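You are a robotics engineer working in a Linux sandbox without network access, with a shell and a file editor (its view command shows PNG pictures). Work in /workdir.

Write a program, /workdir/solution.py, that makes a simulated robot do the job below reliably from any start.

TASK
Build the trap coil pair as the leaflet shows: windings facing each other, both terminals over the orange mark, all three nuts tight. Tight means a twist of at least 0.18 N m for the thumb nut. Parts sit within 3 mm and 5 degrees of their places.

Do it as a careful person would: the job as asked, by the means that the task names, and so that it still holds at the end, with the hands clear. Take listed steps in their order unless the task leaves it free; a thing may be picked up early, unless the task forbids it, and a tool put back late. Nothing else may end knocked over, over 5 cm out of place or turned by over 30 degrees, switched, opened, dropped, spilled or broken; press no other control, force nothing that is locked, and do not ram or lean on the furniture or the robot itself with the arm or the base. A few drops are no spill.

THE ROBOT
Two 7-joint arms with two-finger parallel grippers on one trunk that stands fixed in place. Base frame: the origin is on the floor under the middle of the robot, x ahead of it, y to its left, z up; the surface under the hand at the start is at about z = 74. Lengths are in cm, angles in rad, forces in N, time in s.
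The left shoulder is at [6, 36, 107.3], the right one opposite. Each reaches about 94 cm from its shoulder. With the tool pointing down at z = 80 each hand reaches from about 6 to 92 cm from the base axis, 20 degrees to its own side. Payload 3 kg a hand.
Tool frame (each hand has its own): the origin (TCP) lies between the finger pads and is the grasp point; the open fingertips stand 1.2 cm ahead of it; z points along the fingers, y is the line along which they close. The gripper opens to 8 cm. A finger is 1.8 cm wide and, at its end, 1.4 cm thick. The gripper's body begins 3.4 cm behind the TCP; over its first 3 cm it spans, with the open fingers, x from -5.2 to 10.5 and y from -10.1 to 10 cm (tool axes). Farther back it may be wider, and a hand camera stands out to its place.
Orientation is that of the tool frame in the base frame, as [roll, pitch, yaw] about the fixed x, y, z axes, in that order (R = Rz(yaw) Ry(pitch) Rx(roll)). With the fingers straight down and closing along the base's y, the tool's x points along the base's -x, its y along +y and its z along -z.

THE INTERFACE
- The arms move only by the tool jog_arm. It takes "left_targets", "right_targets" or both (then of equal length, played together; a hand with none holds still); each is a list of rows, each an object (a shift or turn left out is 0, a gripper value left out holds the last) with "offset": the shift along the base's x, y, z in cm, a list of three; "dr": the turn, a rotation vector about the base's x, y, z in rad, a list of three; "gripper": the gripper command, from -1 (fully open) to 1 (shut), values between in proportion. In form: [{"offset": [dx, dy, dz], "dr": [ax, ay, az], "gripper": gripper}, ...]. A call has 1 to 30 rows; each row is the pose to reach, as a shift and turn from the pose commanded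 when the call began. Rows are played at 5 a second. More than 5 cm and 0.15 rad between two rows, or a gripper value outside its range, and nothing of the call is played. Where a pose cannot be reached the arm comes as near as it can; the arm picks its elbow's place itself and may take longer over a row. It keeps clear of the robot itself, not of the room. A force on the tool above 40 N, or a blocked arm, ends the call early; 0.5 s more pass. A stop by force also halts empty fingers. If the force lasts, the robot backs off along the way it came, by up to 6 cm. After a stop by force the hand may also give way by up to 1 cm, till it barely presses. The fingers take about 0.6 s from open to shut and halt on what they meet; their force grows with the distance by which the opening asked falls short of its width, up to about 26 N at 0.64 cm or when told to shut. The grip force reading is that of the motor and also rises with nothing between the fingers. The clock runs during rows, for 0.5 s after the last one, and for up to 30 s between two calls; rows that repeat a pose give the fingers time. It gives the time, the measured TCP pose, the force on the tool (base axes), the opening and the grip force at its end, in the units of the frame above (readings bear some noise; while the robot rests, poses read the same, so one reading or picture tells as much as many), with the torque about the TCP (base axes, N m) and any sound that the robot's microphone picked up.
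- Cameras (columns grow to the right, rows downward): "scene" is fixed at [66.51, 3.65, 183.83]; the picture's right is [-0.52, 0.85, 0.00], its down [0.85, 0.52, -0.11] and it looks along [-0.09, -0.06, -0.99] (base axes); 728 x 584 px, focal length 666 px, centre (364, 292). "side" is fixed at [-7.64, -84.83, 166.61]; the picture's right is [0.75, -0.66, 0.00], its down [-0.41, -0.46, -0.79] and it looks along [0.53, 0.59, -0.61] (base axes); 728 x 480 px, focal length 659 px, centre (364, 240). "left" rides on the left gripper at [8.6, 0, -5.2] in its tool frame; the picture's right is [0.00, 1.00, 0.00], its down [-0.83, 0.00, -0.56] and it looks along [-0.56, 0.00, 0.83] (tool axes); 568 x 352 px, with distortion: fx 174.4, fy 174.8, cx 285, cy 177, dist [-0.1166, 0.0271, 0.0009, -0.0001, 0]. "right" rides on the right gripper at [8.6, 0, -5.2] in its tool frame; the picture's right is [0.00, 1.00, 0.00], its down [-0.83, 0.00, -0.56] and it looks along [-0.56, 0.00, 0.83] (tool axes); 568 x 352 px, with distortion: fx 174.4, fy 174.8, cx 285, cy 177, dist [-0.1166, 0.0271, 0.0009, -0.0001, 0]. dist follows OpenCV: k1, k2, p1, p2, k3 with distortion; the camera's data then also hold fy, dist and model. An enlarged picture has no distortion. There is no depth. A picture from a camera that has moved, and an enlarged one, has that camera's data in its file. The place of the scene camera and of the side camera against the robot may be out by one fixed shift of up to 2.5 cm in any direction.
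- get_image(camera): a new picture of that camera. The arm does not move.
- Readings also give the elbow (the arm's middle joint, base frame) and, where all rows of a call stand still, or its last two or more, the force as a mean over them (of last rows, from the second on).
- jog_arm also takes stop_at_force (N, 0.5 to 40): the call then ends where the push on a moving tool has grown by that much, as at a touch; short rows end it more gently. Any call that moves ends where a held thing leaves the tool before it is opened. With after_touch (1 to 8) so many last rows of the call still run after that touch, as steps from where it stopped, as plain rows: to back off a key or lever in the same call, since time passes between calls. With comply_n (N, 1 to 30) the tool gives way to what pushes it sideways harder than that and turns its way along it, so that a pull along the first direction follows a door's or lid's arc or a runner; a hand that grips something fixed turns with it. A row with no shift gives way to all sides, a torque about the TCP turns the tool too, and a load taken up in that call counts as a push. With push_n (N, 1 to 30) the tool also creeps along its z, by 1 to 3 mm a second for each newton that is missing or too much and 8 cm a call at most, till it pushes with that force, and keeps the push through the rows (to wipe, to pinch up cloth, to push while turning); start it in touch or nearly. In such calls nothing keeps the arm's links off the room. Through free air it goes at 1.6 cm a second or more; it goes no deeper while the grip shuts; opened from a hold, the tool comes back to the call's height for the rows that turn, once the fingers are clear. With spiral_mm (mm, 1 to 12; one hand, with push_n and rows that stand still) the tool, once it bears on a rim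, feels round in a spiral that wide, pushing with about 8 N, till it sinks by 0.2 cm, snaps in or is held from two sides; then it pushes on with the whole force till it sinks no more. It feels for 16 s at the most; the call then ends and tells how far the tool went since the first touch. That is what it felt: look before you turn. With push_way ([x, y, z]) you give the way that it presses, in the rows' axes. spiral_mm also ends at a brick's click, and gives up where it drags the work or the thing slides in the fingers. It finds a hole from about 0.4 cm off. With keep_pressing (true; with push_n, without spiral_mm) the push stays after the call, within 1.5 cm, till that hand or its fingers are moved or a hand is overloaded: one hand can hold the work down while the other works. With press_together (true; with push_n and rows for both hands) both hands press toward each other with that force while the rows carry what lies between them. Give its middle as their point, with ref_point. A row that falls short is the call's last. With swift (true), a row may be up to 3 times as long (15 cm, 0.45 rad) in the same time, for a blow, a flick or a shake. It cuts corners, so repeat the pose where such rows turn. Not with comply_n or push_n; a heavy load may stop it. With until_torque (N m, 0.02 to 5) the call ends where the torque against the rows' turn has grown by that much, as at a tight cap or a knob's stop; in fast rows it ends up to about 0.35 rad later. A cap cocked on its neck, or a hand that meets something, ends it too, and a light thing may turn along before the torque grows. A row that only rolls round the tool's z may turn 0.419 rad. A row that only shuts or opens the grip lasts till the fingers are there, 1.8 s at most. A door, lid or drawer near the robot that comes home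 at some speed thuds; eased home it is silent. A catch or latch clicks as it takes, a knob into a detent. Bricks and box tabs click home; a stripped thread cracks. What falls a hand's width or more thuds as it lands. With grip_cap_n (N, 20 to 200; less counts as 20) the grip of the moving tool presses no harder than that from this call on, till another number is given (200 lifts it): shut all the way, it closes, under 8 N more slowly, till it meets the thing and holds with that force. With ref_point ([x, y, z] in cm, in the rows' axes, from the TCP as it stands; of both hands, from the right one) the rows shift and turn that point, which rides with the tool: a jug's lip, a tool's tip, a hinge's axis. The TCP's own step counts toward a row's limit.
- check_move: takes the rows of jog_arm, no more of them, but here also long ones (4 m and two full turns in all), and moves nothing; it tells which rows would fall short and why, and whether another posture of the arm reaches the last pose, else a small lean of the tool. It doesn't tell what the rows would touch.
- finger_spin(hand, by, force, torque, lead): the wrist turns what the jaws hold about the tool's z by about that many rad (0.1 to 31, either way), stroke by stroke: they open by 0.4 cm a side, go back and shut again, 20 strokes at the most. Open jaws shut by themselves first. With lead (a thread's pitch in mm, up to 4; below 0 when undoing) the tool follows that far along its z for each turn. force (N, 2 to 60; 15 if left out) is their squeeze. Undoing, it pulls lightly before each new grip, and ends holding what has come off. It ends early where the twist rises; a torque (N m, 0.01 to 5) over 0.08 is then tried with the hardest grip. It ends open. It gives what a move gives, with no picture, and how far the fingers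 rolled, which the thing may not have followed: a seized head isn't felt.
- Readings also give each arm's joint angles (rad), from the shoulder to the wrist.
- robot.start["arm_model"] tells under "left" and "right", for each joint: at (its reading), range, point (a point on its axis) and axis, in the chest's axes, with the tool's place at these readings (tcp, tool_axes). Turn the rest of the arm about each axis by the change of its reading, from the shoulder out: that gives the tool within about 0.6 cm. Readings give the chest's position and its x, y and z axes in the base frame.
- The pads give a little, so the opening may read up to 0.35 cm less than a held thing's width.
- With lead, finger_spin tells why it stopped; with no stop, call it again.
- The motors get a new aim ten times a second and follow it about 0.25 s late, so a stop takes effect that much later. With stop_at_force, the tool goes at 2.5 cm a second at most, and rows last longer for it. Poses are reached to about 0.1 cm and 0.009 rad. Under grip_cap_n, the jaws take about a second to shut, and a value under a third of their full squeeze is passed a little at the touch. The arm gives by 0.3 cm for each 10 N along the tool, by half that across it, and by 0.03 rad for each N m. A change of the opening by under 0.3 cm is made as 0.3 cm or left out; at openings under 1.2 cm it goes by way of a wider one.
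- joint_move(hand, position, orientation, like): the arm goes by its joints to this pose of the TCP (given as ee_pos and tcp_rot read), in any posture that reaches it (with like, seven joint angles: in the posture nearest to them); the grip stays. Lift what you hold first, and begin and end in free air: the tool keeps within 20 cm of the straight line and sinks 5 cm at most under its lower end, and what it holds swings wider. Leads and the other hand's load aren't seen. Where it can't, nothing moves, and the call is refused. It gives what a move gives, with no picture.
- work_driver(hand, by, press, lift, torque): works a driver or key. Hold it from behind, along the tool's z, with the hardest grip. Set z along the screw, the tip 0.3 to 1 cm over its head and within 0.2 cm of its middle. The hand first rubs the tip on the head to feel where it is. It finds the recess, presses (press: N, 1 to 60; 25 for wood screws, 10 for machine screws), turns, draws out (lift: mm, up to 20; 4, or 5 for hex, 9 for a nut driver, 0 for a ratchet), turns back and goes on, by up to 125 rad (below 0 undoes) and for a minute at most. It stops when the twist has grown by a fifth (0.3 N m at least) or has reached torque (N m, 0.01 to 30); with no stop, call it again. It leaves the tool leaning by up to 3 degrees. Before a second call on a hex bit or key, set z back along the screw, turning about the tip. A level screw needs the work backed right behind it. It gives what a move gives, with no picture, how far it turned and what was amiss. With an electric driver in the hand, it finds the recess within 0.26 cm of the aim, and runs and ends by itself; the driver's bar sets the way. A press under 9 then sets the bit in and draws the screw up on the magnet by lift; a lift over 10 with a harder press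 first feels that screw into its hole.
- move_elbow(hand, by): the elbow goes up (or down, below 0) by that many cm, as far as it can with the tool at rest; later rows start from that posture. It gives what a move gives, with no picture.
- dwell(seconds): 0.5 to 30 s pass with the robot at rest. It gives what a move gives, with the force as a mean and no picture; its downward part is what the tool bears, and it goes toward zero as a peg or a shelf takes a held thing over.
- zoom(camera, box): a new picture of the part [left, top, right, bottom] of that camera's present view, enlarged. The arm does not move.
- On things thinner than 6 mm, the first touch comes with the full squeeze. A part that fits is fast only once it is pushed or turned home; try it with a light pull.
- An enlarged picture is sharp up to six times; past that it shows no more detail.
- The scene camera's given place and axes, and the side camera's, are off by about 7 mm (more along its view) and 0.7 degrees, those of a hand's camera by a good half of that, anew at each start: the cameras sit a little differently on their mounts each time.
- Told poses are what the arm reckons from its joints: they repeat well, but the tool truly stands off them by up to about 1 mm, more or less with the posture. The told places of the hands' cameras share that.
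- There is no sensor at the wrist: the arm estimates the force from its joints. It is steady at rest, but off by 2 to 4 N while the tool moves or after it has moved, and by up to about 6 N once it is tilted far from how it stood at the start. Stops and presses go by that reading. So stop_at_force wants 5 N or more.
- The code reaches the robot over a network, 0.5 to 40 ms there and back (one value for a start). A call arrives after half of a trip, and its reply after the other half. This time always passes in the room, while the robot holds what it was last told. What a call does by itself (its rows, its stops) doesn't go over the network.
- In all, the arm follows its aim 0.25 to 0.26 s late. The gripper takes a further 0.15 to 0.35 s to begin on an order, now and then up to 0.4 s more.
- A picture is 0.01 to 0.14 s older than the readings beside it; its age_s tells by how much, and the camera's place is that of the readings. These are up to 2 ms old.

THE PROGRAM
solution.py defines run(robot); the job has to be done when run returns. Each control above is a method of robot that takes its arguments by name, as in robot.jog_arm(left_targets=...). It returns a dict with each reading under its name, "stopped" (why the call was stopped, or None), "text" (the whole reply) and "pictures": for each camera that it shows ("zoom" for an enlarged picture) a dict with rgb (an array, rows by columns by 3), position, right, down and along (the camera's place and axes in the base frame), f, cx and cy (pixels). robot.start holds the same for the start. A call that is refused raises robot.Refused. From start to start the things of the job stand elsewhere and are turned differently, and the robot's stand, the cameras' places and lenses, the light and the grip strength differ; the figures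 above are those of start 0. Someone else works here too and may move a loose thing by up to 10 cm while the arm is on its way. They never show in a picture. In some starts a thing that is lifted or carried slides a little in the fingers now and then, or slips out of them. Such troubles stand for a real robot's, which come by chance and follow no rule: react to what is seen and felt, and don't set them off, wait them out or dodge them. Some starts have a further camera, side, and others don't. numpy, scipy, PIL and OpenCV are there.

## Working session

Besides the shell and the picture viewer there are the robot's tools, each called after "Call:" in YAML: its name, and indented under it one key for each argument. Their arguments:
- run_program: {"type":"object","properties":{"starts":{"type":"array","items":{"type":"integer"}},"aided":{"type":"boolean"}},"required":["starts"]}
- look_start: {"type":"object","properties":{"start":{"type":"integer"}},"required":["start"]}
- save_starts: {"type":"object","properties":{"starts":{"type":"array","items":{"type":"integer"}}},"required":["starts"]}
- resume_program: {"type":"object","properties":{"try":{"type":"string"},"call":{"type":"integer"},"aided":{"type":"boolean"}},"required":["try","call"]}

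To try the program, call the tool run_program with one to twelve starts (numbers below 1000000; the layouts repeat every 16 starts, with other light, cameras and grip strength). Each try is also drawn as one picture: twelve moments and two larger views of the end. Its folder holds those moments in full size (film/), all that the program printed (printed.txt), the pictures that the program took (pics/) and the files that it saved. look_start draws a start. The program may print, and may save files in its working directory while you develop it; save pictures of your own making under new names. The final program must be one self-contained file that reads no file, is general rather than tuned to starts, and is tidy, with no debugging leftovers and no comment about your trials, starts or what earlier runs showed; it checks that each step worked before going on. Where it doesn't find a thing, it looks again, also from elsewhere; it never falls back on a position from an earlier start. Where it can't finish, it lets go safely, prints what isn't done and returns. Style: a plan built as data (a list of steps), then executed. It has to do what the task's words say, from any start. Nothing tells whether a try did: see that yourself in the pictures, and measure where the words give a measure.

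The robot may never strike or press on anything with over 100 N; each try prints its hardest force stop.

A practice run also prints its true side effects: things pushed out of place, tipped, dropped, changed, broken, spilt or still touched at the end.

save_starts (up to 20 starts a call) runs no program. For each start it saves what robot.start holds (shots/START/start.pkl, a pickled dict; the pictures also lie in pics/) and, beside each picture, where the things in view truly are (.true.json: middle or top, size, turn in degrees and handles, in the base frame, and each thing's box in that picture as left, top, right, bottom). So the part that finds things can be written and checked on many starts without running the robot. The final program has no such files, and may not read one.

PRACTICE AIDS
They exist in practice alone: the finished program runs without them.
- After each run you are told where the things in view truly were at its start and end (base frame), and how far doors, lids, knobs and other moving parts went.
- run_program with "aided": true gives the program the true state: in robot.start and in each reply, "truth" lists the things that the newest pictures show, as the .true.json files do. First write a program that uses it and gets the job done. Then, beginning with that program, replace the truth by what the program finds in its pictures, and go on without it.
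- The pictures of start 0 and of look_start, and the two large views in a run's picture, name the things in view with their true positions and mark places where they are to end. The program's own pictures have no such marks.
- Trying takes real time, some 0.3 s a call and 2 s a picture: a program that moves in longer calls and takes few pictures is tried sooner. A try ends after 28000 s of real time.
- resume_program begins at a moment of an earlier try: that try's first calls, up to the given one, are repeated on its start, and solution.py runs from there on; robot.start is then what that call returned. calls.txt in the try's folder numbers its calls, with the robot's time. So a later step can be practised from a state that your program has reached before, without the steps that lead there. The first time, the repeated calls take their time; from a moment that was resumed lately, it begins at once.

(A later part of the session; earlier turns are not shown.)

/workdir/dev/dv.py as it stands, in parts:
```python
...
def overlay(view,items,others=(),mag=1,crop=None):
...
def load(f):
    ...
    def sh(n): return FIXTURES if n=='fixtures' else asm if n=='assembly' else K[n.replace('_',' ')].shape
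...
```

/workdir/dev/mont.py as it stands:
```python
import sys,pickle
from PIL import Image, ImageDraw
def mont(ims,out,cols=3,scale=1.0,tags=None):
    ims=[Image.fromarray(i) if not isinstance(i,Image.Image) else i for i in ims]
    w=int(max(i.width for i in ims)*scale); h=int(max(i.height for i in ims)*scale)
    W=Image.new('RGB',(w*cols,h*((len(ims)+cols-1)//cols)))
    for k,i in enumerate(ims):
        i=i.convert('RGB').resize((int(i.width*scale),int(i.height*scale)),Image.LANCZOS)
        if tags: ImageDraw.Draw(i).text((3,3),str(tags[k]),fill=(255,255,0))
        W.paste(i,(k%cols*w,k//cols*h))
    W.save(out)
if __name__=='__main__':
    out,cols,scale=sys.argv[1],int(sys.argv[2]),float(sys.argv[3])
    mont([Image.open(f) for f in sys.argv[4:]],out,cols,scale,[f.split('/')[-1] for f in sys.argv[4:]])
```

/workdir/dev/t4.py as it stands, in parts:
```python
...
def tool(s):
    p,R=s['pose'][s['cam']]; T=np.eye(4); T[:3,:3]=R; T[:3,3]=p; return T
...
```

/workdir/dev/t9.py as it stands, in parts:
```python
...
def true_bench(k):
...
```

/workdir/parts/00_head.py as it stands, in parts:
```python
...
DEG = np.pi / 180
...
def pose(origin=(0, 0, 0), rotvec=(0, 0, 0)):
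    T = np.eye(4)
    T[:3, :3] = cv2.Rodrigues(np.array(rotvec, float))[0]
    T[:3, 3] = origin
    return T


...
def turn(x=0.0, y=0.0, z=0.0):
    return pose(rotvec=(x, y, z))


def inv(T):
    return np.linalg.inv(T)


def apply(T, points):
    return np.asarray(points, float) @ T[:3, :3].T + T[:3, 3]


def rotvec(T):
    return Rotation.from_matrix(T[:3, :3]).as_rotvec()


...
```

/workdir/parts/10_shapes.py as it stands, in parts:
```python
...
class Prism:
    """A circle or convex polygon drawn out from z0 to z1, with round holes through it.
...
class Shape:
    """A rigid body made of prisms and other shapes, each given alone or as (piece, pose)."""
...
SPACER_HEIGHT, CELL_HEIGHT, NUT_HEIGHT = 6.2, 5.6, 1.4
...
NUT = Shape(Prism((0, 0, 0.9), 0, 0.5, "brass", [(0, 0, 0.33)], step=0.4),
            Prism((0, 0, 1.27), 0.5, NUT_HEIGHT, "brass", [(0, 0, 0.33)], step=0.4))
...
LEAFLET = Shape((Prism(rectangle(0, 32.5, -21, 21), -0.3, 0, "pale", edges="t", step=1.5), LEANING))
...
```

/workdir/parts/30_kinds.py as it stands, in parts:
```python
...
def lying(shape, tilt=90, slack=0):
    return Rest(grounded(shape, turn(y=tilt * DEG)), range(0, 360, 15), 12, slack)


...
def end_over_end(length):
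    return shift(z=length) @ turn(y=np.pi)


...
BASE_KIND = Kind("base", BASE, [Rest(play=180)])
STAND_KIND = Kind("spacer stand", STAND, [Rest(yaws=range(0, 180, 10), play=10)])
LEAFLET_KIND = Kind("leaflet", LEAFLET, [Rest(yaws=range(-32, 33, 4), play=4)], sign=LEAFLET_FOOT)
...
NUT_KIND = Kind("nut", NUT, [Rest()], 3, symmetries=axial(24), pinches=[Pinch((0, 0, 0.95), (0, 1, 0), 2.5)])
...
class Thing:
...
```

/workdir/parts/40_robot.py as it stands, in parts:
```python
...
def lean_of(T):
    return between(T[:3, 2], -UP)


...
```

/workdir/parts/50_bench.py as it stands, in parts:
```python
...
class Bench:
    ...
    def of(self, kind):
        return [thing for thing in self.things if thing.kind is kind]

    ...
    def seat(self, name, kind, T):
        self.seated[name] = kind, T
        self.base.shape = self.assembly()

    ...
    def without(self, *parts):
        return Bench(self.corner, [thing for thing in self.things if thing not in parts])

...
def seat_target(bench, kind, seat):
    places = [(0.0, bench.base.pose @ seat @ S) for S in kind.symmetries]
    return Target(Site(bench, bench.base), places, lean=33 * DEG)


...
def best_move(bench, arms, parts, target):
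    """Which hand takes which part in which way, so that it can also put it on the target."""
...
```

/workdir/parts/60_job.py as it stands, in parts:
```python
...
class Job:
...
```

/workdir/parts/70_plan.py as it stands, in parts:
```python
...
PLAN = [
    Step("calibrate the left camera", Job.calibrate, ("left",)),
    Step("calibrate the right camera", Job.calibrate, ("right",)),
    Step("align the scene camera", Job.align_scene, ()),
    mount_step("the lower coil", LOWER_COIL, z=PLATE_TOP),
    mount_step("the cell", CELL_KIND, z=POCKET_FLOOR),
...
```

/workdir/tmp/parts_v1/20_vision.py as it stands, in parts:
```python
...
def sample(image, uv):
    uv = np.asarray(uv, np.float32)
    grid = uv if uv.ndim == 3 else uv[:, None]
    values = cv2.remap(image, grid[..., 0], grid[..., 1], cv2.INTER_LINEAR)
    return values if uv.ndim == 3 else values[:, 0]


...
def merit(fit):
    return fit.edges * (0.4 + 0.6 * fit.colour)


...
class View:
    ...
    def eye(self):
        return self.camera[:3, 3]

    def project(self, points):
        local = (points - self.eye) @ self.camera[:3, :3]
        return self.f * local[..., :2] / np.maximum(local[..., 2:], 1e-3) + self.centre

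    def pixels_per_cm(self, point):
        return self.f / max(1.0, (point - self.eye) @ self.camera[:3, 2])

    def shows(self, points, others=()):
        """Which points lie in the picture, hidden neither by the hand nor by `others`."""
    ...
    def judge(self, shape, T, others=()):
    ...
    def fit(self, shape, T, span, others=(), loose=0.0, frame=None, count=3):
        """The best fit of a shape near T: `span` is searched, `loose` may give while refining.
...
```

```bash
cd /workdir && sed -n '/SLIP now/,/cannot find/p' runs/013_start2/log.txt | grep -E "fit|pick" | cut -c1-170 | head -24; cd dev; cat > t13.py <<'EOF'
from dv import *
ims=[]
FL=end_over_end(NUT_HEIGHT)
for f in sorted(glob.glob('/workdir/runs/013_start[02]/dbg_*_nut.pkl'))+sorted(glob.glob('/workdir/runs/013_start13/dbg_*_nut.pkl')):
    if not ('search' in f or 'measure' in f): continue
    v,d=load(f); T=d['T']
    if d['fit'][1]<.4: continue
    P=d['fit'][0]
    a=v.fit(NUT,P,(.5,.5,0,0,0,0),d['oth']); b=v.fit(NUT,P@FL,(.5,.5,0,0,0,0),d['oth'])
    e=max((v.fit(NUT,pose(P[:3,3])@turn(z=y*DEG)@lying(NUT).pose,(.5,.5,0,0,0,.3),d['oth']) for y in range(0,360,30)),key=merit)
    t=[t for t in d['truth'] if t['name']=='thumb nut' and 'centre' in t]; t=min(t,key=lambda t:np.linalg.norm(t['centre']-P[:3,3]))
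    print(f[18:-4].ljust(36),'tilt',t['tilt'],f'up {merit(a):.2f} flip {merit(b):.2f} edge {merit(e):.2f}', round(v.pixels_per_cm(P[:3,3])))
    if t['tilt']>90 and len(ims)<6: ims+=[overlay(v,[(NUT,a.pose)],crop=(300,240)),overlay(v,[(NUT,b.pose)],crop=(300,240))]
cv2.imwrite('/workdir/tmp/m.png',np.hstack([np.vstack(ims[i:i+2]) for i in range(0,len(ims),2)])[...,::-1])
EOF
python t13.py
```

```text
[426]  fit 086_search_nut [ 64.51 -21.54  74.  ] [0. 0. 0.] d[ 0.01 -0.14  0.  ] r[0. 0. 0.] e0.76 c1.00 s1.00 m0.76 0.1s
[426] pick right nut [ 64.51 -21.54  74.  ] [0. 0. 0.] tool [ 64.51 -21.54  75.45   0.     0.     4.45]
[433]  fit 087_measure_nut [ 64.71 -21.91  74.  ] [0. 0. 0.] d[ 0.2  -0.37  0.  ] r[0. 0. 0.] e0.56 c0.99 s1.00 m0.55 0.1s
[440]  fit 088_measure_nut [ 64.68 -22.26  74.  ] [0. 0. 0.] d[-0.03 -0.35  0.  ] r[0. 0. 0.] e0.39 c0.90 s1.00 m0.37 0.0s
[444]  fit 089_measure_nut [ 64.81 -22.27  74.  ] [0. 0. 0.] d[ 0.13 -0.01  0.  ] r[0. 0. 0.] e0.39 c0.96 s0.95 m0.38 0.0s
[444]  fit 090_fit_in_hand_nut [ 64.86 -21.92  73.85] [ 0.5 -5.5 75.1] d[ 0.05  0.35 -0.15] r[ 5.4 -0.9  0.1] e0.56 c0.97 s0.96 m0.55 0.1s
[451]  fit 091_measure_assembly [54.62 -4.9  74.  ] [  0.    0.  -93.6] d[ 0.   -0.03  0.  ] r[0. 0. 0.] e0.68 c0.82 s1.00 m0.61 1.0s
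[451]  fit 092_fit_in_hand_nut [60.95 -5.09 85.92] [-0.1 -3.6 56.6] d[ 0.14  0.2  -0.1 ] r[ 2.7 -2.3  0. ] e0.52 c0.88 s0.95 m0.48 0.1s
[480]  fit 093_height_over_seat_assembly [54.64 -4.92 74.  ] [  0.    0.  -93.5] d[ 0.02 -0.02  0.  ] r[0.  0.  0.1] e0.71 c0.75 s0.95 m0.60 0.6s
[480]  fit 094_height_over_seat_nut [60.82 -5.3  83.15] [ -0.1  -0.1 -93.5] d[-0.01  0.   -0.45] r[-0.1  0.1  0. ] e0.36 c0.75 s0.76 m0.31 0.0s
[485]  fit 095_search_nut [86.2  24.05 74.  ] [0. 0. 0.] d[0.7  0.75 0.  ] r[0. 0. 0.] e0.15 c0.45 s1.00 m0.10 0.1s
[485]  fit 096_search_nut [77.47 24.1  74.  ] [0. 0. 0.] d[0.37 0.8  0.  ] r[0. 0. 0.] e0.15 c0.48 s1.00 m0.10 0.1s
[485]  fit 097_search_nut [67.64 24.04 74.  ] [0. 0. 0.] d[1.34 0.74 0.  ] r[0. 0. 0.] e0.19 c0.46 s1.00 m0.13 0.1s
[485]  fit 098_search_nut [62.63 24.04 74.  ] [0. 0. 0.] d[-0.97  0.74  0.  ] r[0. 0. 0.] e0.12 c0.47 s1.00 m0.08 0.1s
[485]  fit 099_search_nut [70.84 24.06 74.  ] [0. 0. 0.] d[0.94 0.76 0.  ] r[0. 0. 0.] e0.12 c0.46 s1.00 m0.08 0.1s
[485]  fit 100_search_nut [71.92 24.28 74.  ] [0. 0. 0.] d[-1.28  0.98  0.  ] r[0. 0. 0.] e0.15 c0.36 s1.00 m0.09 0.1s
[490]  fit 101_search_nut [73.97 21.34 74.  ] [0. 0. 0.] d[ 0.17 -1.36  0.  ] r[0. 0. 0.] e0.05 c0.11 s0.55 m0.03 0.1s
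[490]  fit 102_search_nut [69.26 23.81 74.  ] [0. 0. 0.] d[-0.34  1.11  0.  ] r[0. 0. 0.] e0.12 c0.44 s1.00 m0.08 0.1s
[490]  fit 103_search_nut [66.37 23.66 74.  ] [0. 0. 0.] d[0.67 0.96 0.  ] r[0. 0. 0.] e0.17 c0.43 s1.00 m0.11 0.1s
[490]  fit 104_search_nut [56.95 23.89 74.  ] [0. 0. 0.] d[0.55 1.19 0.  ] r[0. 0. 0.] e0.14 c0.41 s1.00 m0.09 0.1s
[490]  fit 105_search_nut [63.62 23.7  74.  ] [0. 0. 0.] d[0.62 1.   0.  ] r[0. 0. 0.] e0.15 c0.41 s1.00 m0.10 0.1s
[490]  fit 106_search_nut [60.82 21.41 74.  ] [0. 0. 0.] d[ 1.12 -1.29  0.  ] r[0. 0. 0.] e0.07 c0.08 s1.00 m0.03 0.1s
[497]  fit 107_search_nut [85.67 21.3  74.  ] [0. 0. 0.] d[ 1.37 -0.8   0.  ] r[0. 0. 0.] e0.08 c0.36 s1.00 m0.05 0.1s
[497]  fit 108_search_nut [80.49 21.28 74.  ] [0. 0. 0.] d[-1.11 -0.82  0.  ] r[0. 0. 0.] e0.15 c0.35 s1.00 m0.09 0.1s
start0/dbg_023_search_nut            tilt 0 up 0.77 flip 0.46 edge 0.32 31
start0/dbg_024_search_nut            tilt 0 up 0.70 flip 0.48 edge 0.24 31
start0/dbg_025_search_nut            tilt 0 up 0.81 flip 0.51 edge 0.28 30
start0/dbg_085_measure_nut           tilt 0 up 0.88 flip 0.34 edge 0.38 45
start0/dbg_086_measure_nut           tilt 0 up 0.81 flip 0.35 edge 0.33 42
start0/dbg_087_measure_nut           tilt 0 up 0.75 flip 0.37 edge 0.35 42
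start0/dbg_093_measure_nut           tilt 0 up 0.88 flip 0.30 edge 0.34 42
start0/dbg_094_measure_nut           tilt 0 up 0.82 flip 0.36 edge 0.48 42
start0/dbg_095_measure_nut           tilt 0 up 0.86 flip 0.35 edge 0.49 42
start0/dbg_101_measure_nut           tilt 0 up 0.88 flip 0.38 edge 0.35 45
start0/dbg_102_measure_nut           tilt 0 up 0.91 flip 0.31 edge 0.32 43
start0/dbg_103_measure_nut           tilt 1 up 0.90 flip 0.36 edge 0.33 43
start0/dbg_105_search_nut            tilt 0 up 0.72 flip 0.48 edge 0.24 31
start0/dbg_106_measure_nut           tilt 0 up 0.86 flip 0.39 edge 0.36 44
start0/dbg_107_measure_nut           tilt 0 up 0.79 flip 0.35 edge 0.34 42
start0/dbg_108_measure_nut           tilt 0 up 0.85 flip 0.33 edge 0.36 42
start2/dbg_023_search_nut            tilt 0 up 0.85 flip 0.55 edge 0.41 31
start2/dbg_024_search_nut            tilt 0 up 0.89 flip 0.53 edge 0.38 29
start2/dbg_025_search_nut            tilt 0 up 0.88 flip 0.52 edge 0.40 30
start2/dbg_082_measure_nut           tilt 0 up 0.89 flip 0.39 edge 0.38 42
start2/dbg_083_measure_nut           tilt 0 up 0.75 flip 0.42 edge 0.37 42
start2/dbg_084_measure_nut           tilt 0 up 0.74 flip 0.45 edge 0.40 42
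start2/dbg_086_search_nut            tilt 180 up 0.76 flip 0.69 edge 0.44 30
start2/dbg_087_measure_nut           tilt 180 up 0.54 flip 0.74 edge 0.41 42
start13/dbg_023_search_nut           tilt 0 up 0.91 flip 0.57 edge 0.36 32
start13/dbg_024_search_nut           tilt 0 up 0.90 flip 0.52 edge 0.38 31
start13/dbg_025_search_nut           tilt 0 up 0.92 flip 0.52 edge 0.36 32
start13/dbg_080_measure_nut          tilt 0 up 0.88 flip 0.42 edge 0.37 41
start13/dbg_081_measure_nut          tilt 0 up 0.80 flip 0.38 edge 0.36 43
start13/dbg_082_measure_nut          tilt 0 up 0.79 flip 0.41 edge 0.39 44
start13/dbg_088_measure_nut          tilt 0 up 0.84 flip 0.38 edge 0.37 43
start13/dbg_089_measure_nut          tilt 0 up 0.81 flip 0.31 edge 0.31 43
start13/dbg_090_measure_nut          tilt 1 up 0.85 flip 0.31 edge 0.34 44
start13/dbg_092_search_nut           tilt 0 up 0.90 flip 0.54 edge 0.35 32
start13/dbg_093_measure_nut          tilt 0 up 0.88 flip 0.34 edge 0.37 43
start13/dbg_094_measure_nut          tilt 0 up 0.81 flip 0.28 edge 0.31 43
start13/dbg_095_measure_nut          tilt 0 up 0.81 flip 0.32 edge 0.36 44
start13/dbg_097_search_nut           tilt 0 up 0.90 flip 0.56 edge 0.36 32
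start13/dbg_098_measure_nut          tilt 0 up 0.89 flip 0.38 edge 0.39 41
start13/dbg_099_measure_nut          tilt 0 up 0.75 flip 0.33 edge 0.40 43
start13/dbg_100_measure_nut          tilt 0 up 0.79 flip 0.35 edge 0.38 43
start13/dbg_106_measure_nut          tilt 0 up 0.58 flip 0.23 edge 0.22 46
start13/dbg_107_measure_nut          tilt 0 up 0.90 flip 0.32 edge 0.39 45
start13/dbg_108_measure_nut          tilt 1 up 0.90 flip 0.30 edge 0.40 44
```

View /workdir/tmp/m.png

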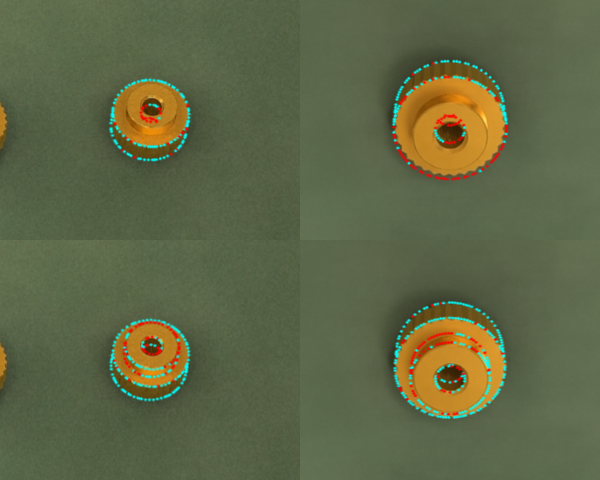

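```bash
cd /workdir/dev; cat > t14.py <<'EOF'
from dv import *
FL=end_over_end(NUT_HEIGHT)
fl=[load(f) for f in sorted(glob.glob('/workdir/runs/013_start2/dbg_0[89]*_nut.pkl')) if os.path.basename(f)[4:7] in ('086','087','088','089')]
up=[load(f) for f in sorted(glob.glob('/workdir/runs/013_start[02]/dbg_*_nut.pkl')) if os.path.basename(f)[4:7] in ('023','024','082','083','085') and 'hand' not in f and not ('start2' in f and '085' in f)]
for r,h,R,b in [(0.9,.5,1.27,.33),(0.8,.5,1.27,.33),(0.8,.6,1.27,.33),(0.75,.5,1.27,.33),(0.85,.5,1.27,.33),(0.8,.4,1.27,.33),(0.8,.5,1.3,.33),(0.8,.5,1.27,.28),(0.8,.5,1.24,.33)]:
    N=Shape(Prism((0,0,r),0,h,"brass",[(0,0,b)],step=.4),Prism((0,0,R),h,1.4,"brass",[(0,0,b)],step=.4))
    s=lambda v,d,X:merit(v.fit(N,d['fit'][0]@X,(.8,.8,0,0,0,0),d['oth']))
    print(r,h,R,b,'flipped:',[f'{s(v,d,FL):.2f}/{s(v,d,np.eye(4)):.2f}' for v,d in fl],'upright:',[f'{s(v,d,np.eye(4)):.2f}/{s(v,d,FL):.2f}' for v,d in up])
v,d=fl[2]; cv2.imwrite('/workdir/tmp/m.png',cv2.resize(v.rgb[:260,150:420],None,fx=3,fy=3,interpolation=cv2.INTER_CUBIC)[...,::-1])
EOF
python t14.py
```

```text
0.9 0.5 1.27 0.33 flipped: ['0.68/0.78', '0.74/0.54', '0.58/0.38', '0.65/0.44'] upright: ['0.78/0.46', '0.70/0.49', '0.88/0.37', '0.85/0.54', '0.89/0.52', '0.89/0.39', '0.75/0.40']
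0.8 0.5 1.27 0.33 flipped: ['0.78/0.78', '0.86/0.54', '0.72/0.42', '0.73/0.48'] upright: ['0.78/0.46', '0.70/0.48', '0.88/0.39', '0.85/0.58', '0.89/0.56', '0.89/0.39', '0.85/0.40']
0.8 0.6 1.27 0.33 flipped: ['0.79/0.81', '0.80/0.52', '0.71/0.41', '0.61/0.44'] upright: ['0.76/0.50', '0.74/0.49', '0.86/0.32', '0.85/0.58', '0.85/0.54', '0.87/0.26', '0.83/0.37']
0.75 0.5 1.27 0.33 flipped: ['0.63/0.78', '0.69/0.54', '0.58/0.43', '0.56/0.44'] upright: ['0.78/0.48', '0.70/0.50', '0.88/0.38', '0.85/0.59', '0.89/0.59', '0.89/0.41', '0.81/0.37']
0.85 0.5 1.27 0.33 flipped: ['0.83/0.78', '0.93/0.54', '0.87/0.39', '0.79/0.47'] upright: ['0.78/0.47', '0.70/0.49', '0.88/0.40', '0.85/0.57', '0.89/0.55', '0.89/0.37', '0.87/0.38']
0.8 0.4 1.27 0.33 flipped: ['0.70/0.62', '0.77/0.49', '0.54/0.42', '0.49/0.51'] upright: ['0.70/0.48', '0.69/0.51', '0.83/0.45', '0.76/0.56', '0.76/0.47', '0.78/0.44', '0.80/0.41']
0.8 0.5 1.3 0.33 flipped: ['0.59/0.55', '0.64/0.51', '0.70/0.49', '0.66/0.53'] upright: ['0.60/0.35', '0.51/0.35', '0.63/0.51', '0.67/0.49', '0.66/0.48', '0.70/0.56', '0.75/0.40']
0.8 0.5 1.27 0.28 flipped: ['0.85/0.82', '0.80/0.58', '0.72/0.43', '0.73/0.44'] upright: ['0.74/0.48', '0.68/0.46', '0.89/0.37', '0.86/0.61', '0.89/0.57', '0.86/0.36', '0.84/0.41']
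0.8 0.5 1.24 0.33 flipped: ['0.78/0.73', '0.79/0.75', '0.69/0.47', '0.73/0.41'] upright: ['0.78/0.44', '0.72/0.46', '0.76/0.28', '0.73/0.45', '0.77/0.46', '0.69/0.30', '0.84/0.43']
```

View /workdir/tmp/m.png

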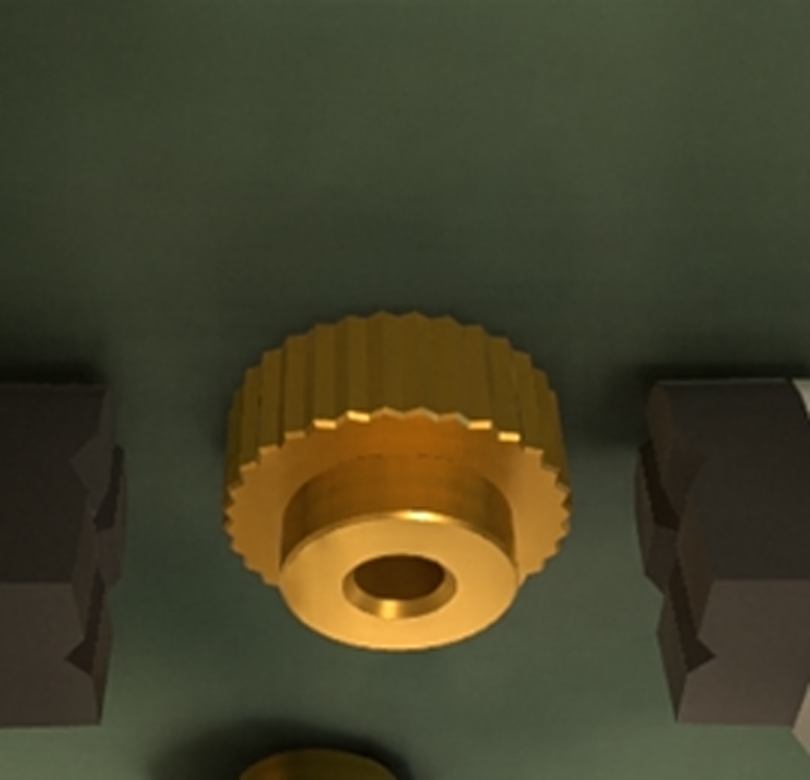

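```bash
cd /workdir/dev && cat > t10.py <<'EOF'
from t9 import *
import t9
G=best_move.__globals__
for k in (1,17):
  for reach,leans in ((70.8,[0,10,20,30]),(71.3,[0,10,15,20,25,30]),(71.6,[0,10,15,20,25,30])):
    G['REACH']=reach; G['LEANS']=np.array(sorted({s*l for l in leans for s in (1,-1)}))*DEG
    if not os.path.exists(f'/workdir/shots/{k}'): continue
    b=true_bench(k); job=Job(R(k)); job.bench=b
    for a in job.arms: a.tool=a.home
    nut=max(b.of(NUT_KIND),key=lambda t:t.pose[0,3])
    b.things=[t for t in b.things if t.kind in (BASE_KIND,LEAFLET_KIND,STAND_KIND) or t is nut]
    b.things.append(Thing(LEAFLET_KIND,pose((92.9,-7.5,74),(0,0,15*DEG)),LEAFLET)) if not b.of(LEAFLET_KIND) else 0
    out=[]
    for st in PLAN[3:12]:
        m=best_move(b,job.arms,[nut],seat_target(b.without(nut),NUT_KIND,PLAN[11].arguments[2]))
        out.append(f'{m.cost:.1f}/{lean_of(m.grasp)/DEG:.0f}' if m.arm else 'NONE')
        b.seat(*st.arguments)
    print(k,reach,out)
EOF
python t10.py; grep search_leaflet ../runs/013_start1/log.txt | cut -c1-120
```

```text
1 70.8 ['4.8/20', '5.6/20', '5.6/20', '5.6/20', '5.6/20', '5.6/20', '6.5/20', 'NONE', 'NONE']
1 71.3 ['4.8/20', '5.6/20', '5.6/20', '5.6/20', '5.6/20', '5.6/20', '6.5/20', 'NONE', 'NONE']
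1 71.6 ['2.5/15', '3.2/15', '3.2/15', '3.2/15', '3.2/15', '3.2/15', '3.6/15', '6.3/15', '6.3/15']
17 70.8 ['4.8/20', '5.6/20', '5.6/20', '5.6/20', '5.6/20', '5.6/20', '6.5/20', 'NONE', 'NONE']
17 71.3 ['4.8/20', '5.6/20', '5.6/20', '5.6/20', '5.6/20', '5.6/20', '6.5/20', 'NONE', 'NONE']
17 71.6 ['2.5/15', '3.2/15', '3.2/15', '3.2/15', '3.2/15', '3.2/15', '3.6/15', '6.3/15', '6.3/15']
[53]  fit 018_search_leaflet [91.   -6.45 74.03] [0.  0.  3.7] d[ 0.7  -0.3   0.03] r[ 0.   0.  -0.3] e0.75 c0.87 s0.65 
```

```bash
cd /workdir/dev && cat > t11.py <<'EOF'
from dv import *
names={'lower_coil':'trap coil','upper_coil':'trap coil','cell':'science cell','spacer':'coil spacer','nut':'thumb nut'}
SEAT=pose((8.6,0,-5.2))@pose(rotvec=Rotation.from_euler('xyz',[-34.15,0,90],degrees=True).as_rotvec())
def truth(d,tool):
    c=[t for t in d['truth'] if t['name']==names[d['name']] and 'centre' in t]
    if not c: return None
    t=min(c,key=lambda t:np.linalg.norm(np.array(t['centre'])-d['tool'][:3,3]))
    return apply(inv(tool),t['centre']),t.get('tilt'),t.get('yaw')
def frame(tool): return pose(tool[:3,3],(0,0,np.arctan2(-tool[0,1],tool[1,1])))
for run in sys.argv[1:]:
    fs=sorted(glob.glob(f'/workdir/runs/{run}/dbg_*fit_in_hand*.pkl')); prev=None
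    for f in fs:
        v,d=load(f); tool=v.told@inv(SEAT); tr=truth(d,tool); sh=d['shape']; coil='coil' in d['name']
        if d['fit'][0] is None: continue
        if d['tool'][2,3]<83:
            nominal=inv(d['tool'])@d['T']
            f0=v.fit(sh,tool@nominal,(0.15,0.15,0.15,0,0,0),loose=(0,0,0,.01,.01,.01*coil),frame=frame(tool))
            prev=(d['name'],inv(tool)@f0.pose,tr,f0,nominal); continue
        if prev and prev[0]==d['name']:
            seen=prev[1]; old=v.judge(sh,tool@seen)
            new=v.fit(sh,tool@seen,(0,0,1.0,.2*coil,.15,0),loose=(.05,.05,0,.02,0,.02*coil),frame=frame(tool)); now=inv(tool)@new.pose
            print(run[4:],os.path.basename(f)[4:7],d['name'][:7].ljust(7),'true',(tr[0]-prev[2][0]).round(2) if tr and prev[2] else None,tr and tr[1],'| fit',(apply(now,sh.middle)-apply(seen,sh.middle)).round(2),np.degrees(rotvec(now@inv(seen))).round(0),f"e0 {prev[3].edges:.2f} old {old.edges:.2f} new {new.edges:.2f}",'***' if new.edges>old.edges+.12 else '', 'first',(apply(seen,sh.middle)-apply(prev[4],sh.middle)).round(2))
        prev=None
EOF
python t11.py 013_start0 013_start1 013_start2 013_start7 013_start11 013_start13 012_start0 012_start2 012_start12 | sed 's/  */ /g'
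```

```text
start0 032 lower_c true [-0.05 0.01 0.02] 1 | fit [ 0.06 -0.03 0.09] [-0. 1. 1.] e0 0.62 old 0.43 new 0.63 *** first [ 0.07 0.05 -0.02]
start0 043 cell true [-0.12 -0.05 -0.01] 1 | fit [ 0.02 -0. -0.03] [0. 1. 0.] e0 0.92 old 0.86 new 0.86 first [-0.08 0.05 -0.01]
start0 051 spacer true [ 0.01 0. -0.06] 0 | fit [ 0.02 0. -0.01] [-0. 0. -0.] e0 0.96 old 0.94 new 0.96 first [ 0.03 0.04 -0.03]
start0 059 spacer true [0.05 0.01 0.04] 1 | fit [ 0.01 -0. -0.01] [-0. -0. -0.] e0 0.96 old 0.89 new 0.87 first [ 0.05 0.07 -0.06]
start0 067 spacer true [ 0.04 0.02 -0.03] 1 | fit [ 0.01 0. -0.01] [-0. 0. 0.] e0 0.94 old 0.95 new 0.94 first [-0.04 0.05 -0. ]
start0 075 upper_c true [-0. -0.25 1.11] 167 | fit [-0. -0.22 1.15] [14. -0. -0.] e0 0.78 old 0.15 new 0.74 *** first [-0.07 -0.13 -0.04]
start0 082 upper_c true [-0.15 -0.19 0.49] 174 | fit [-0.03 -0.06 0.47] [6. 1. 0.] e0 0.72 old 0.19 new 0.76 *** first [ 0.06 -0.09 -0.04]
start0 090 nut true [-0.03 -0.07 0.03] 0 | fit [-0.02 0.01 0. ] [ 0. 0. -0.] e0 0.82 old 0.79 new 0.84 first [-0. -0.1 -0.02]
start0 098 nut true [0.27 0.14 0.03] 1 | fit [ 0.01 -0.01 0.01] [0. 1. 0.] e0 0.87 old 0.81 new 0.81 first [-0.02 -0.11 -0.07]
start0 111 nut true [ 0.15 -0.04 -0.02] 0 | fit [-0.02 -0. 0.01] [0. 0. 0.] e0 0.86 old 0.77 new 0.78 first [-0.05 -0.14 -0.03]
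start1 035 lower_c true [ 0.07 -0.02 0. ] 0 | fit [-0.02 0.03 0.12] [-0. 1. -0.] e0 0.59 old 0.52 new 0.53 first [-0.09 -0.12 -0.06]
start1 043 cell true [0.01 0.05 0.01] 1 | fit [-0. -0. 0.] [ 0. -0. -0.] e0 0.86 old 0.83 new 0.83 first [-0.04 -0.12 -0.04]
start1 051 spacer true [-0.12 0.07 0.03] 1 | fit [-0.01 0.03 -0.01] [ 0. -0. -0.] e0 0.85 old 0.80 new 0.92 first [ 0.11 -0.02 -0.09]
start1 059 spacer true [-0.05 0.05 -0.03] 1 | fit [ 0.01 -0.01 0.01] [ 0. -0. -0.] e0 0.93 old 0.79 new 0.91 *** first [ 0.13 -0.06 -0.08]
start1 067 spacer true [-0.03 0.05 -0.03] 1 | fit [ 0. 0.01 -0. ] [ 0. -0. -0.] e0 0.95 old 0.92 new 0.94 first [ 0.01 0.02 -0.04]
start1 075 spacer true [-0.11 0. 0.01] 0 | fit [-0.03 0.02 0.02] [ 0. -1. -0.] e0 0.93 old 0.92 new 0.94 first [-0.07 -0. -0.03]
start1 083 upper_c true [-0.02 -0.04 -0.03] 180 | fit [-0. 0.01 0.04] [ 0. -0. -0.] e0 0.77 old 0.60 new 0.72 *** first [-0.05 -0.16 -0.06]
start1 091 nut true [ 0.05 -0.05 0.04] 0 | fit [-0.01 -0. 0.01] [-0. 1. 0.] e0 0.79 old 0.76 new 0.78 first [-0.08 -0.11 0.01]
start1 099 nut true [ 0.03 0.02 -0.03] 0 | fit [-0.02 -0. 0.03] [ 0. -1. 0.] e0 0.77 old 0.78 new 0.84 first [-0.13 -0.01 0.07]
start2 032 lower_c true [0.01 0.12 0.09] 3 | fit [0.03 0. 0.09] [-1. 2. 0.] e0 0.68 old 0.43 new 0.62 *** first [-0. -0. -0.05]
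start2 040 cell true [-0.02 -0.13 0.2 ] 0 | fit [ 0.01 -0.02 0.17] [ 0. -1. -0.] e0 0.75 old 0.53 new 0.91 *** first [-0.07 0.1 0. ]
start2 047 cell true [0.03 0.05 0.47] 0 | fit [0.01 0.02 0.55] [-0. -1. 0.] e0 0.87 old 0.34 new 0.80 *** first [-0.04 -0. 0.01]
start2 055 spacer true [0.05 0.04 0. ] 1 | fit [ 0. -0.01 0. ] [-0. 0. -0.] e0 0.91 old 0.95 new 0.94 first [-0.01 0.03 -0.02]
start2 063 spacer true [-0.02 0. -0.05] 1 | fit [ 0.01 0.01 -0.01] [ 0. 0. -0.] e0 0.94 old 0.85 new 0.94 first [ 0.08 -0.02 -0.04]
start2 071 spacer true [-0.03 -0.02 -0. ] 1 | fit [-0. 0. -0.02] [-0. 0. -0.] e0 0.93 old 0.81 new 0.91 first [ 0. 0.09 -0.08]
start2 079 upper_c true [-0. -0.03 0.15] 178 | fit [-0.02 -0.01 0.16] [ 2. -0. 0.] e0 0.75 old 0.26 new 0.81 *** first [-0. 0.1 -0.02]
start2 092 nut true [-0.05 0.03 -0.01] 180 | fit [-0.05 -0. -0.04] [ 0. -3. -0.] e0 0.55 old 0.44 new 0.50 first [-0.19 0.13 0.13]
start7 035 lower_c true [ 0.04 -0.01 0.01] 0 | fit [-0.02 -0.01 0.08] [-0. 1. 0.] e0 0.62 old 0.65 new 0.63 first [-0.07 0. -0.05]
start7 043 cell true [ 0.04 -0.19 -0.03] 0 | fit [-0.04 0.01 0.09] [-0. -1. 0.] e0 0.82 old 0.77 new 0.81 first [-0.13 0.04 0.02]
start11 047 lower_c true [-0.13 0.03 0.02] 0 | fit [-0. 0.01 0.03] [ 0. 0. -0.] e0 0.62 old 0.58 new 0.62 first [ 0.01 -0.09 -0.03]
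start11 055 cell true [ 0.01 -0.06 -0.02] 0 | fit [0. 0. 0.02] [-0. 1. 0.] e0 0.94 old 0.81 new 0.87 first [ 0.03 -0.02 -0.02]
start11 063 spacer true [ 0.03 -0.01 -0.06] 1 | fit [ 0. 0.01 -0.01] [0. 0. 0.] e0 0.94 old 0.77 new 0.93 *** first [-0. -0.03 -0.06]
start11 071 spacer true [ 0.06 -0.05 -0.03] 1 | fit [ 0.09 0.02 -0.26] [0. 2. 0.] e0 0.95 old 0.91 new 0.84 first [ 0.09 -0.04 -0.09]
start11 079 spacer true [-0.03 0.02 0.01] 1 | fit [ 0. 0.01 -0.01] [-0. -0. 0.] e0 0.90 old 0.95 new 0.96 first [ 0. -0.07 -0.03]
start11 087 upper_c true [-0.16 -0.13 0.02] 180 | fit [0.01 0. 0. ] [ 0. -0. 0.] e0 0.76 old 0.75 new 0.76 first [ 0.02 0.09 -0.07]
start11 095 nut true [ 0.01 -0.01 0.03] 1 | fit [-0.02 -0.01 0.03] [ 0. -1. 0.] e0 0.76 old 0.82 new 0.83 first [-0.19 -0.03 0.09]
start11 103 nut true [ 0.06 -0.06 0.04] 0 | fit [-0.01 0. 0. ] [-0. 1. 0.] e0 0.81 old 0.75 new 0.81 first [-0.15 0.1 -0.05]
start11 111 nut true [-0.08 -0.08 0.02] 1 | fit [-0.02 0.01 0.01] [-0. 0. 0.] e0 0.85 old 0.89 new 0.87 first [-0. 0.1 -0.02]
start13 032 lower_c true [0.15 0.1 0.07] 2 | fit [-0. 0.01 0.06] [ 0. 2. -0.] e0 0.63 old 0.48 new 0.60 *** first [-0.08 -0.02 -0.05]
start13 040 cell true [-0.03 0.03 0.01] 0 | fit [0.02 0. 0.02] [-0. -0. 0.] e0 0.85 old 0.73 new 0.84 first [-0.02 0.04 -0.01]
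start13 048 spacer true [-0.03 0.02 -0.01] 0 | fit [-0. 0.01 -0.01] [-0. -0. 0.] e0 0.93 old 0.87 new 0.89 first [ 0.12 0.01 -0.05]
start13 056 spacer true [ 0.08 -0.08 0.02] 0 | fit [ 0. -0.03 0.01] [ 0. -0. -0.] e0 0.96 old 0.64 new 0.97 *** first [ 0.02 0.04 -0.03]
start13 064 spacer true [ 0.1 -0.06 -0.04] 0 | fit [-0. -0.03 0.03] [ 0. -1. -0.] e0 0.96 old 0.60 new 0.92 *** first [ 0.02 0.04 -0.03]
start13 077 upper_c true None 179 | fit [0. 0. 0.02] [-0. 0. 0.] e0 0.79 old 0.61 new 0.68 first [ 0.06 -0.07 -0.06]
start13 085 nut true [0. 0.02 0.18] 0 | fit [-0.01 0. 0.14] [0. 1. 0.] e0 0.88 old 0.18 new 0.82 *** first [-0.13 -0.15 -0. ]
start13 103 nut true [-0. 0.02 -0.01] 1 | fit [-0.02 0.01 0.01] [ 0. 0. -0.] e0 0.84 old 0.78 new 0.85 first [-0.08 -0.15 -0.04]
start13 111 nut true [-0.04 -0.14 -0.01] 1 | fit [-0.01 0.01 0. ] [-0. -0. 0.] e0 0.93 old 0.91 new 0.93 first [ 0.05 -0.02 -0.05]
start0 030 lower_c true [-0.11 -0.01 0.27] 6 | fit [0.03 0.05 0.24] [-1. 5. -2.] e0 0.62 old 0.36 new 0.65 *** first [0.01 0.03 0.05]
start0 055 cell true [-0.04 0.07 0.04] 0 | fit [ 0.02 -0. -0.02] [ 0. 1. -0.] e0 0.82 old 0.86 new 0.87 first [-0.02 0.02 0.02]
start2 030 lower_c true [-0.04 -0.05 0.06] 3 | fit [ 0.03 -0. 0.11] [-1. 3. 0.] e0 0.65 old 0.43 new 0.63 *** first [-0.04 -0. -0.05]
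start12 033 lower_c true [-0.05 0. 0.08] 3 | fit [ 0.02 -0.01 0.07] [-1. 2. 0.] e0 0.63 old 0.45 new 0.63 *** first [ 0.12 0.02 -0.05]
start12 040 cell true [-0.02 0.08 -0.05] 1 | fit [-0.01 0. 0.03] [ 0. -1. -0.] e0 0.91 old 0.80 new 0.83 first [-0.04 -0.04 -0.01]
start12 045 cell true [-0.01 0.02 -0.06] 1 | fit [-0.04 0.03 0.02] [-1. -2. 0.] e0 0.65 old 0.71 new 0.90 *** first [ 0.04 0.03 -0.04]
start12 054 cell true [ 0.08 -0.01 0.08] 0 | fit [ 0.02 0.01 -0. ] [-0. 0. 0.] e0 0.92 old 0.81 new 0.81 first [-0.17 -0.03 0.05]
start12 061 spacer true [-0.02 0.03 0.04] 0 | fit [ 0.01 -0.01 -0.01] [ 0. 0. -0.] e0 0.97 old 0.94 new 0.94 first [-0.04 -0.05 -0.03]
start12 067 spacer true [-0.05 0.02 0.03] 1 | fit [ 0. 0. -0.01] [ 0. 0. -0.] e0 0.93 old 0.91 new 0.93 first [-0.03 -0.04 -0.05]
start12 074 spacer true [ 0.04 0.04 -0.03] 1 | fit [ 0.01 0.01 -0.01] [ 0. 0. -0.] e0 0.96 old 0.95 new 0.95 first [-0.05 -0.05 -0.05]
start12 081 spacer true [0.05 0.04 0.01] 0 | fit [-0.01 -0. 0.01] [ 0. -0. 0.] e0 0.97 old 0.96 new 0.97 first [-0.29 0.01 0.1 ]
start12 088 upper_c true [0.02 0.04 0.01] 180 | fit [-0.01 0.01 0.01] [-0. 0. 0.] e0 0.74 old 0.71 new 0.74 first [ 0.1 -0.07 -0.02]
start12 095 nut true [ 0.04 -0.02 0.05] 0 | fit [0.01 0. 0. ] [0. 1. 0.] e0 0.83 old 0.79 new 0.81 first [-0.18 0.01 0.05]
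start12 112 nut true [-0.04 0.03 -0.01] 0 | fit [0. 0.01 0. ] [ 0. 0. -0.] e0 0.82 old 0.82 new 0.82 first [-0.2 -0.01 0.05]
start12 119 nut true [-0.05 0.05 0.06] 1 | fit [-0.01 0. 0.01] [-0. -0. 0.] e0 0.89 old 0.90 new 0.91 first [-0.06 -0.03 0.05]
```

```bash
cd /workdir && for k in lower_coil cell spacer upper_coil nut assembly; do echo $k $(cat runs/01[23]*/log.txt | grep "height_over_seat_$k" | sed 's/.* m\([0-9.]*\) .*/\1/' | sort | uniq | head -12); done; for k in lower_coil cell spacer upper_coil nut assembly; do echo measure $k $(cat runs/01[23]*/log.txt | grep "measure_$k" | sed 's/.* m\([0-9.]*\) .*/\1/' | sort | head -12); done; cat runs/01[23]*/log.txt | grep -E "height (lower|cell|spacer|upper)" | awk '{print $3,$4,$5}' | sort | awk '{printf "%s; ", $0}'; echo; cat runs/013*/log.txt | grep confirm_assembly | sed 's/.* e0/e0/' | sort | head -40 | awk '{printf "%s %s %s; ", $1,$2,$4}'
```

```text
lower_coil 0.49 0.50 0.51 0.54 0.56
cell 0.76 0.81 0.82 0.83 0.85
spacer 0.57 0.62 0.68 0.69 0.79 0.82 0.86 0.90 0.91 0.92 0.93 0.94
upper_coil 0.70 0.75 0.76 0.77
nut 0.31 0.79 0.80 0.81 0.83 0.85 0.86 0.87 0.88 0.89 0.90 0.91
assembly 0.48 0.52 0.53 0.55 0.56 0.57 0.58 0.59 0.60 0.61 0.62 0.63
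measure lower_coil 0.46 0.46 0.46 0.49 0.49 0.50 0.51 0.51 0.53 0.53 0.54 0.54
measure cell 0.56 0.61 0.61 0.62 0.63 0.63 0.70 0.70 0.74 0.77 0.78 0.79
measure spacer 0.53 0.54 0.59 0.63 0.65 0.65 0.67 0.67 0.68 0.68 0.68 0.70
measure upper_coil 0.56 0.56 0.57 0.59 0.61 0.61 0.64 0.65 0.68 0.68 0.69 0.69
measure nut 0.37 0.38 0.55 0.59 0.70 0.71 0.72 0.74 0.75 0.75 0.75 0.76
measure assembly 0.49 0.52 0.53 0.54 0.54 0.55 0.55 0.55 0.56 0.56 0.56 0.56
cell -0.05 ; cell -0.1 ; cell 0.0 ; cell 0.02 ; cell 0.03 ; cell 0.07 ; lower coil -0.02; lower coil -0.02; lower coil -0.03; lower coil 0.02; lower coil 0.02; lower coil 0.02; spacer -0.0 ; spacer -0.0 ; spacer -0.01 ; spacer -0.01 ; spacer -0.01 ; spacer -0.02 ; spacer -0.02 ; spacer -0.03 ; spacer -0.03 ; spacer -0.06 ; spacer -0.08 ; spacer 0.01 ; spacer 0.02 ; spacer 0.05 ; spacer 0.06 ; upper coil -0.01; upper coil -0.01; upper coil 0.01; upper coil 0.01; upper coil 0.05; 
e0.66 c0.49 m0.46; e0.83 c0.43 m0.54; 
```

```bash
cd /workdir/dev && cat > t15.py <<'EOF'
from dv import *
fs=sorted(glob.glob('/workdir/runs/013*/dbg_*confirm_assembly.pkl'))+sorted(glob.glob('/workdir/runs/013_start1[13]/dbg_*measure_assembly.pkl'))[::3]
for f in fs:
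    v,d=load(f); T=d['fit'][0]; out=[]
    for c,skin in d['shape'].skin(apply(inv(T),v.eye)).items():
        s=apply(T,skin); s=s[v.shows(s,d['oth'])]
        if len(s)>3: out.append(f"{c} {len(s)} {sample(v.colours[c],v.project(s)).mean():.2f}")
    print(f[18:-4],len(d['seated']),f"e{d['fit'][1]:.2f}",out)
EOF
python t15.py; cd ..; python dev/mont.py tmp/m.png 2 1 $(ls runs/013*/dbg_*confirm_assembly.jpg)
```

```text
start0/dbg_035_confirm_assembly 1 e0.83 ['pale 236 0.79', 'red 369 0.52', 'brass 541 0.20', 'lime 191 0.20']
start0/dbg_036_confirm_assembly 1 e0.66 ['pale 236 0.70', 'red 369 0.57', 'brass 541 0.36', 'lime 191 0.35']
start11/dbg_046_measure_assembly 0 e0.84 ['pale 205 0.94', 'brass 312 0.31']
start11/dbg_070_measure_assembly 3 e0.75 ['pale 263 0.96', 'red 282 0.71', 'brass 365 0.57', 'lime 101 0.57', 'glass 115 0.93']
start11/dbg_094_measure_assembly 6 e0.75 ['pale 305 0.92', 'red 166 0.74', 'brass 71 0.79', 'lime 272 0.84', 'glass 23 0.85']
start13/dbg_031_measure_assembly 0 e0.79 ['pale 192 0.96', 'brass 314 0.35']
start13/dbg_055_measure_assembly 3 e0.58 ['pale 222 0.83', 'red 281 0.77', 'brass 360 0.47', 'lime 101 0.58', 'glass 85 0.96']
start13/dbg_084_measure_assembly 6 e0.67 ['pale 328 0.78', 'red 184 0.73', 'brass 79 0.83', 'lime 389 0.89', 'glass 32 1.00']
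```

```bash
cd /workdir && grep -H "measure_lower_coil\|seat_lower_coil" runs/013*/log.txt | awk '{print $1,$3,$(NF-1)}' | sort -k3 | head -8; python dev/mont.py tmp/m.png 2 1 $(ls runs/013_start13/dbg_*measure_lower_coil.jpg runs/013_start13/dbg_*seat_lower_coil.jpg runs/013_start1/dbg_*seat_lower_coil.jpg runs/013_start13/dbg_*search_lower_coil.jpg | head -8)
```

```text
runs/013_start7/log.txt:[76] 031_measure_lower_coil m0.46
runs/013_start7/log.txt:[80] 032_measure_lower_coil m0.46
runs/013_start0/log.txt:[72] 028_measure_lower_coil m0.49
runs/013_start2/log.txt:[105] 034_height_over_seat_lower_coil m0.49
runs/013_start13/log.txt:[108] 034_height_over_seat_lower_coil m0.50
runs/013_start1/log.txt:[77] 032_measure_lower_coil m0.51
runs/013_start11/log.txt:[219] 049_height_over_seat_lower_coil m0.51
runs/013_start7/log.txt:[112] 037_height_over_seat_lower_coil m0.51
```

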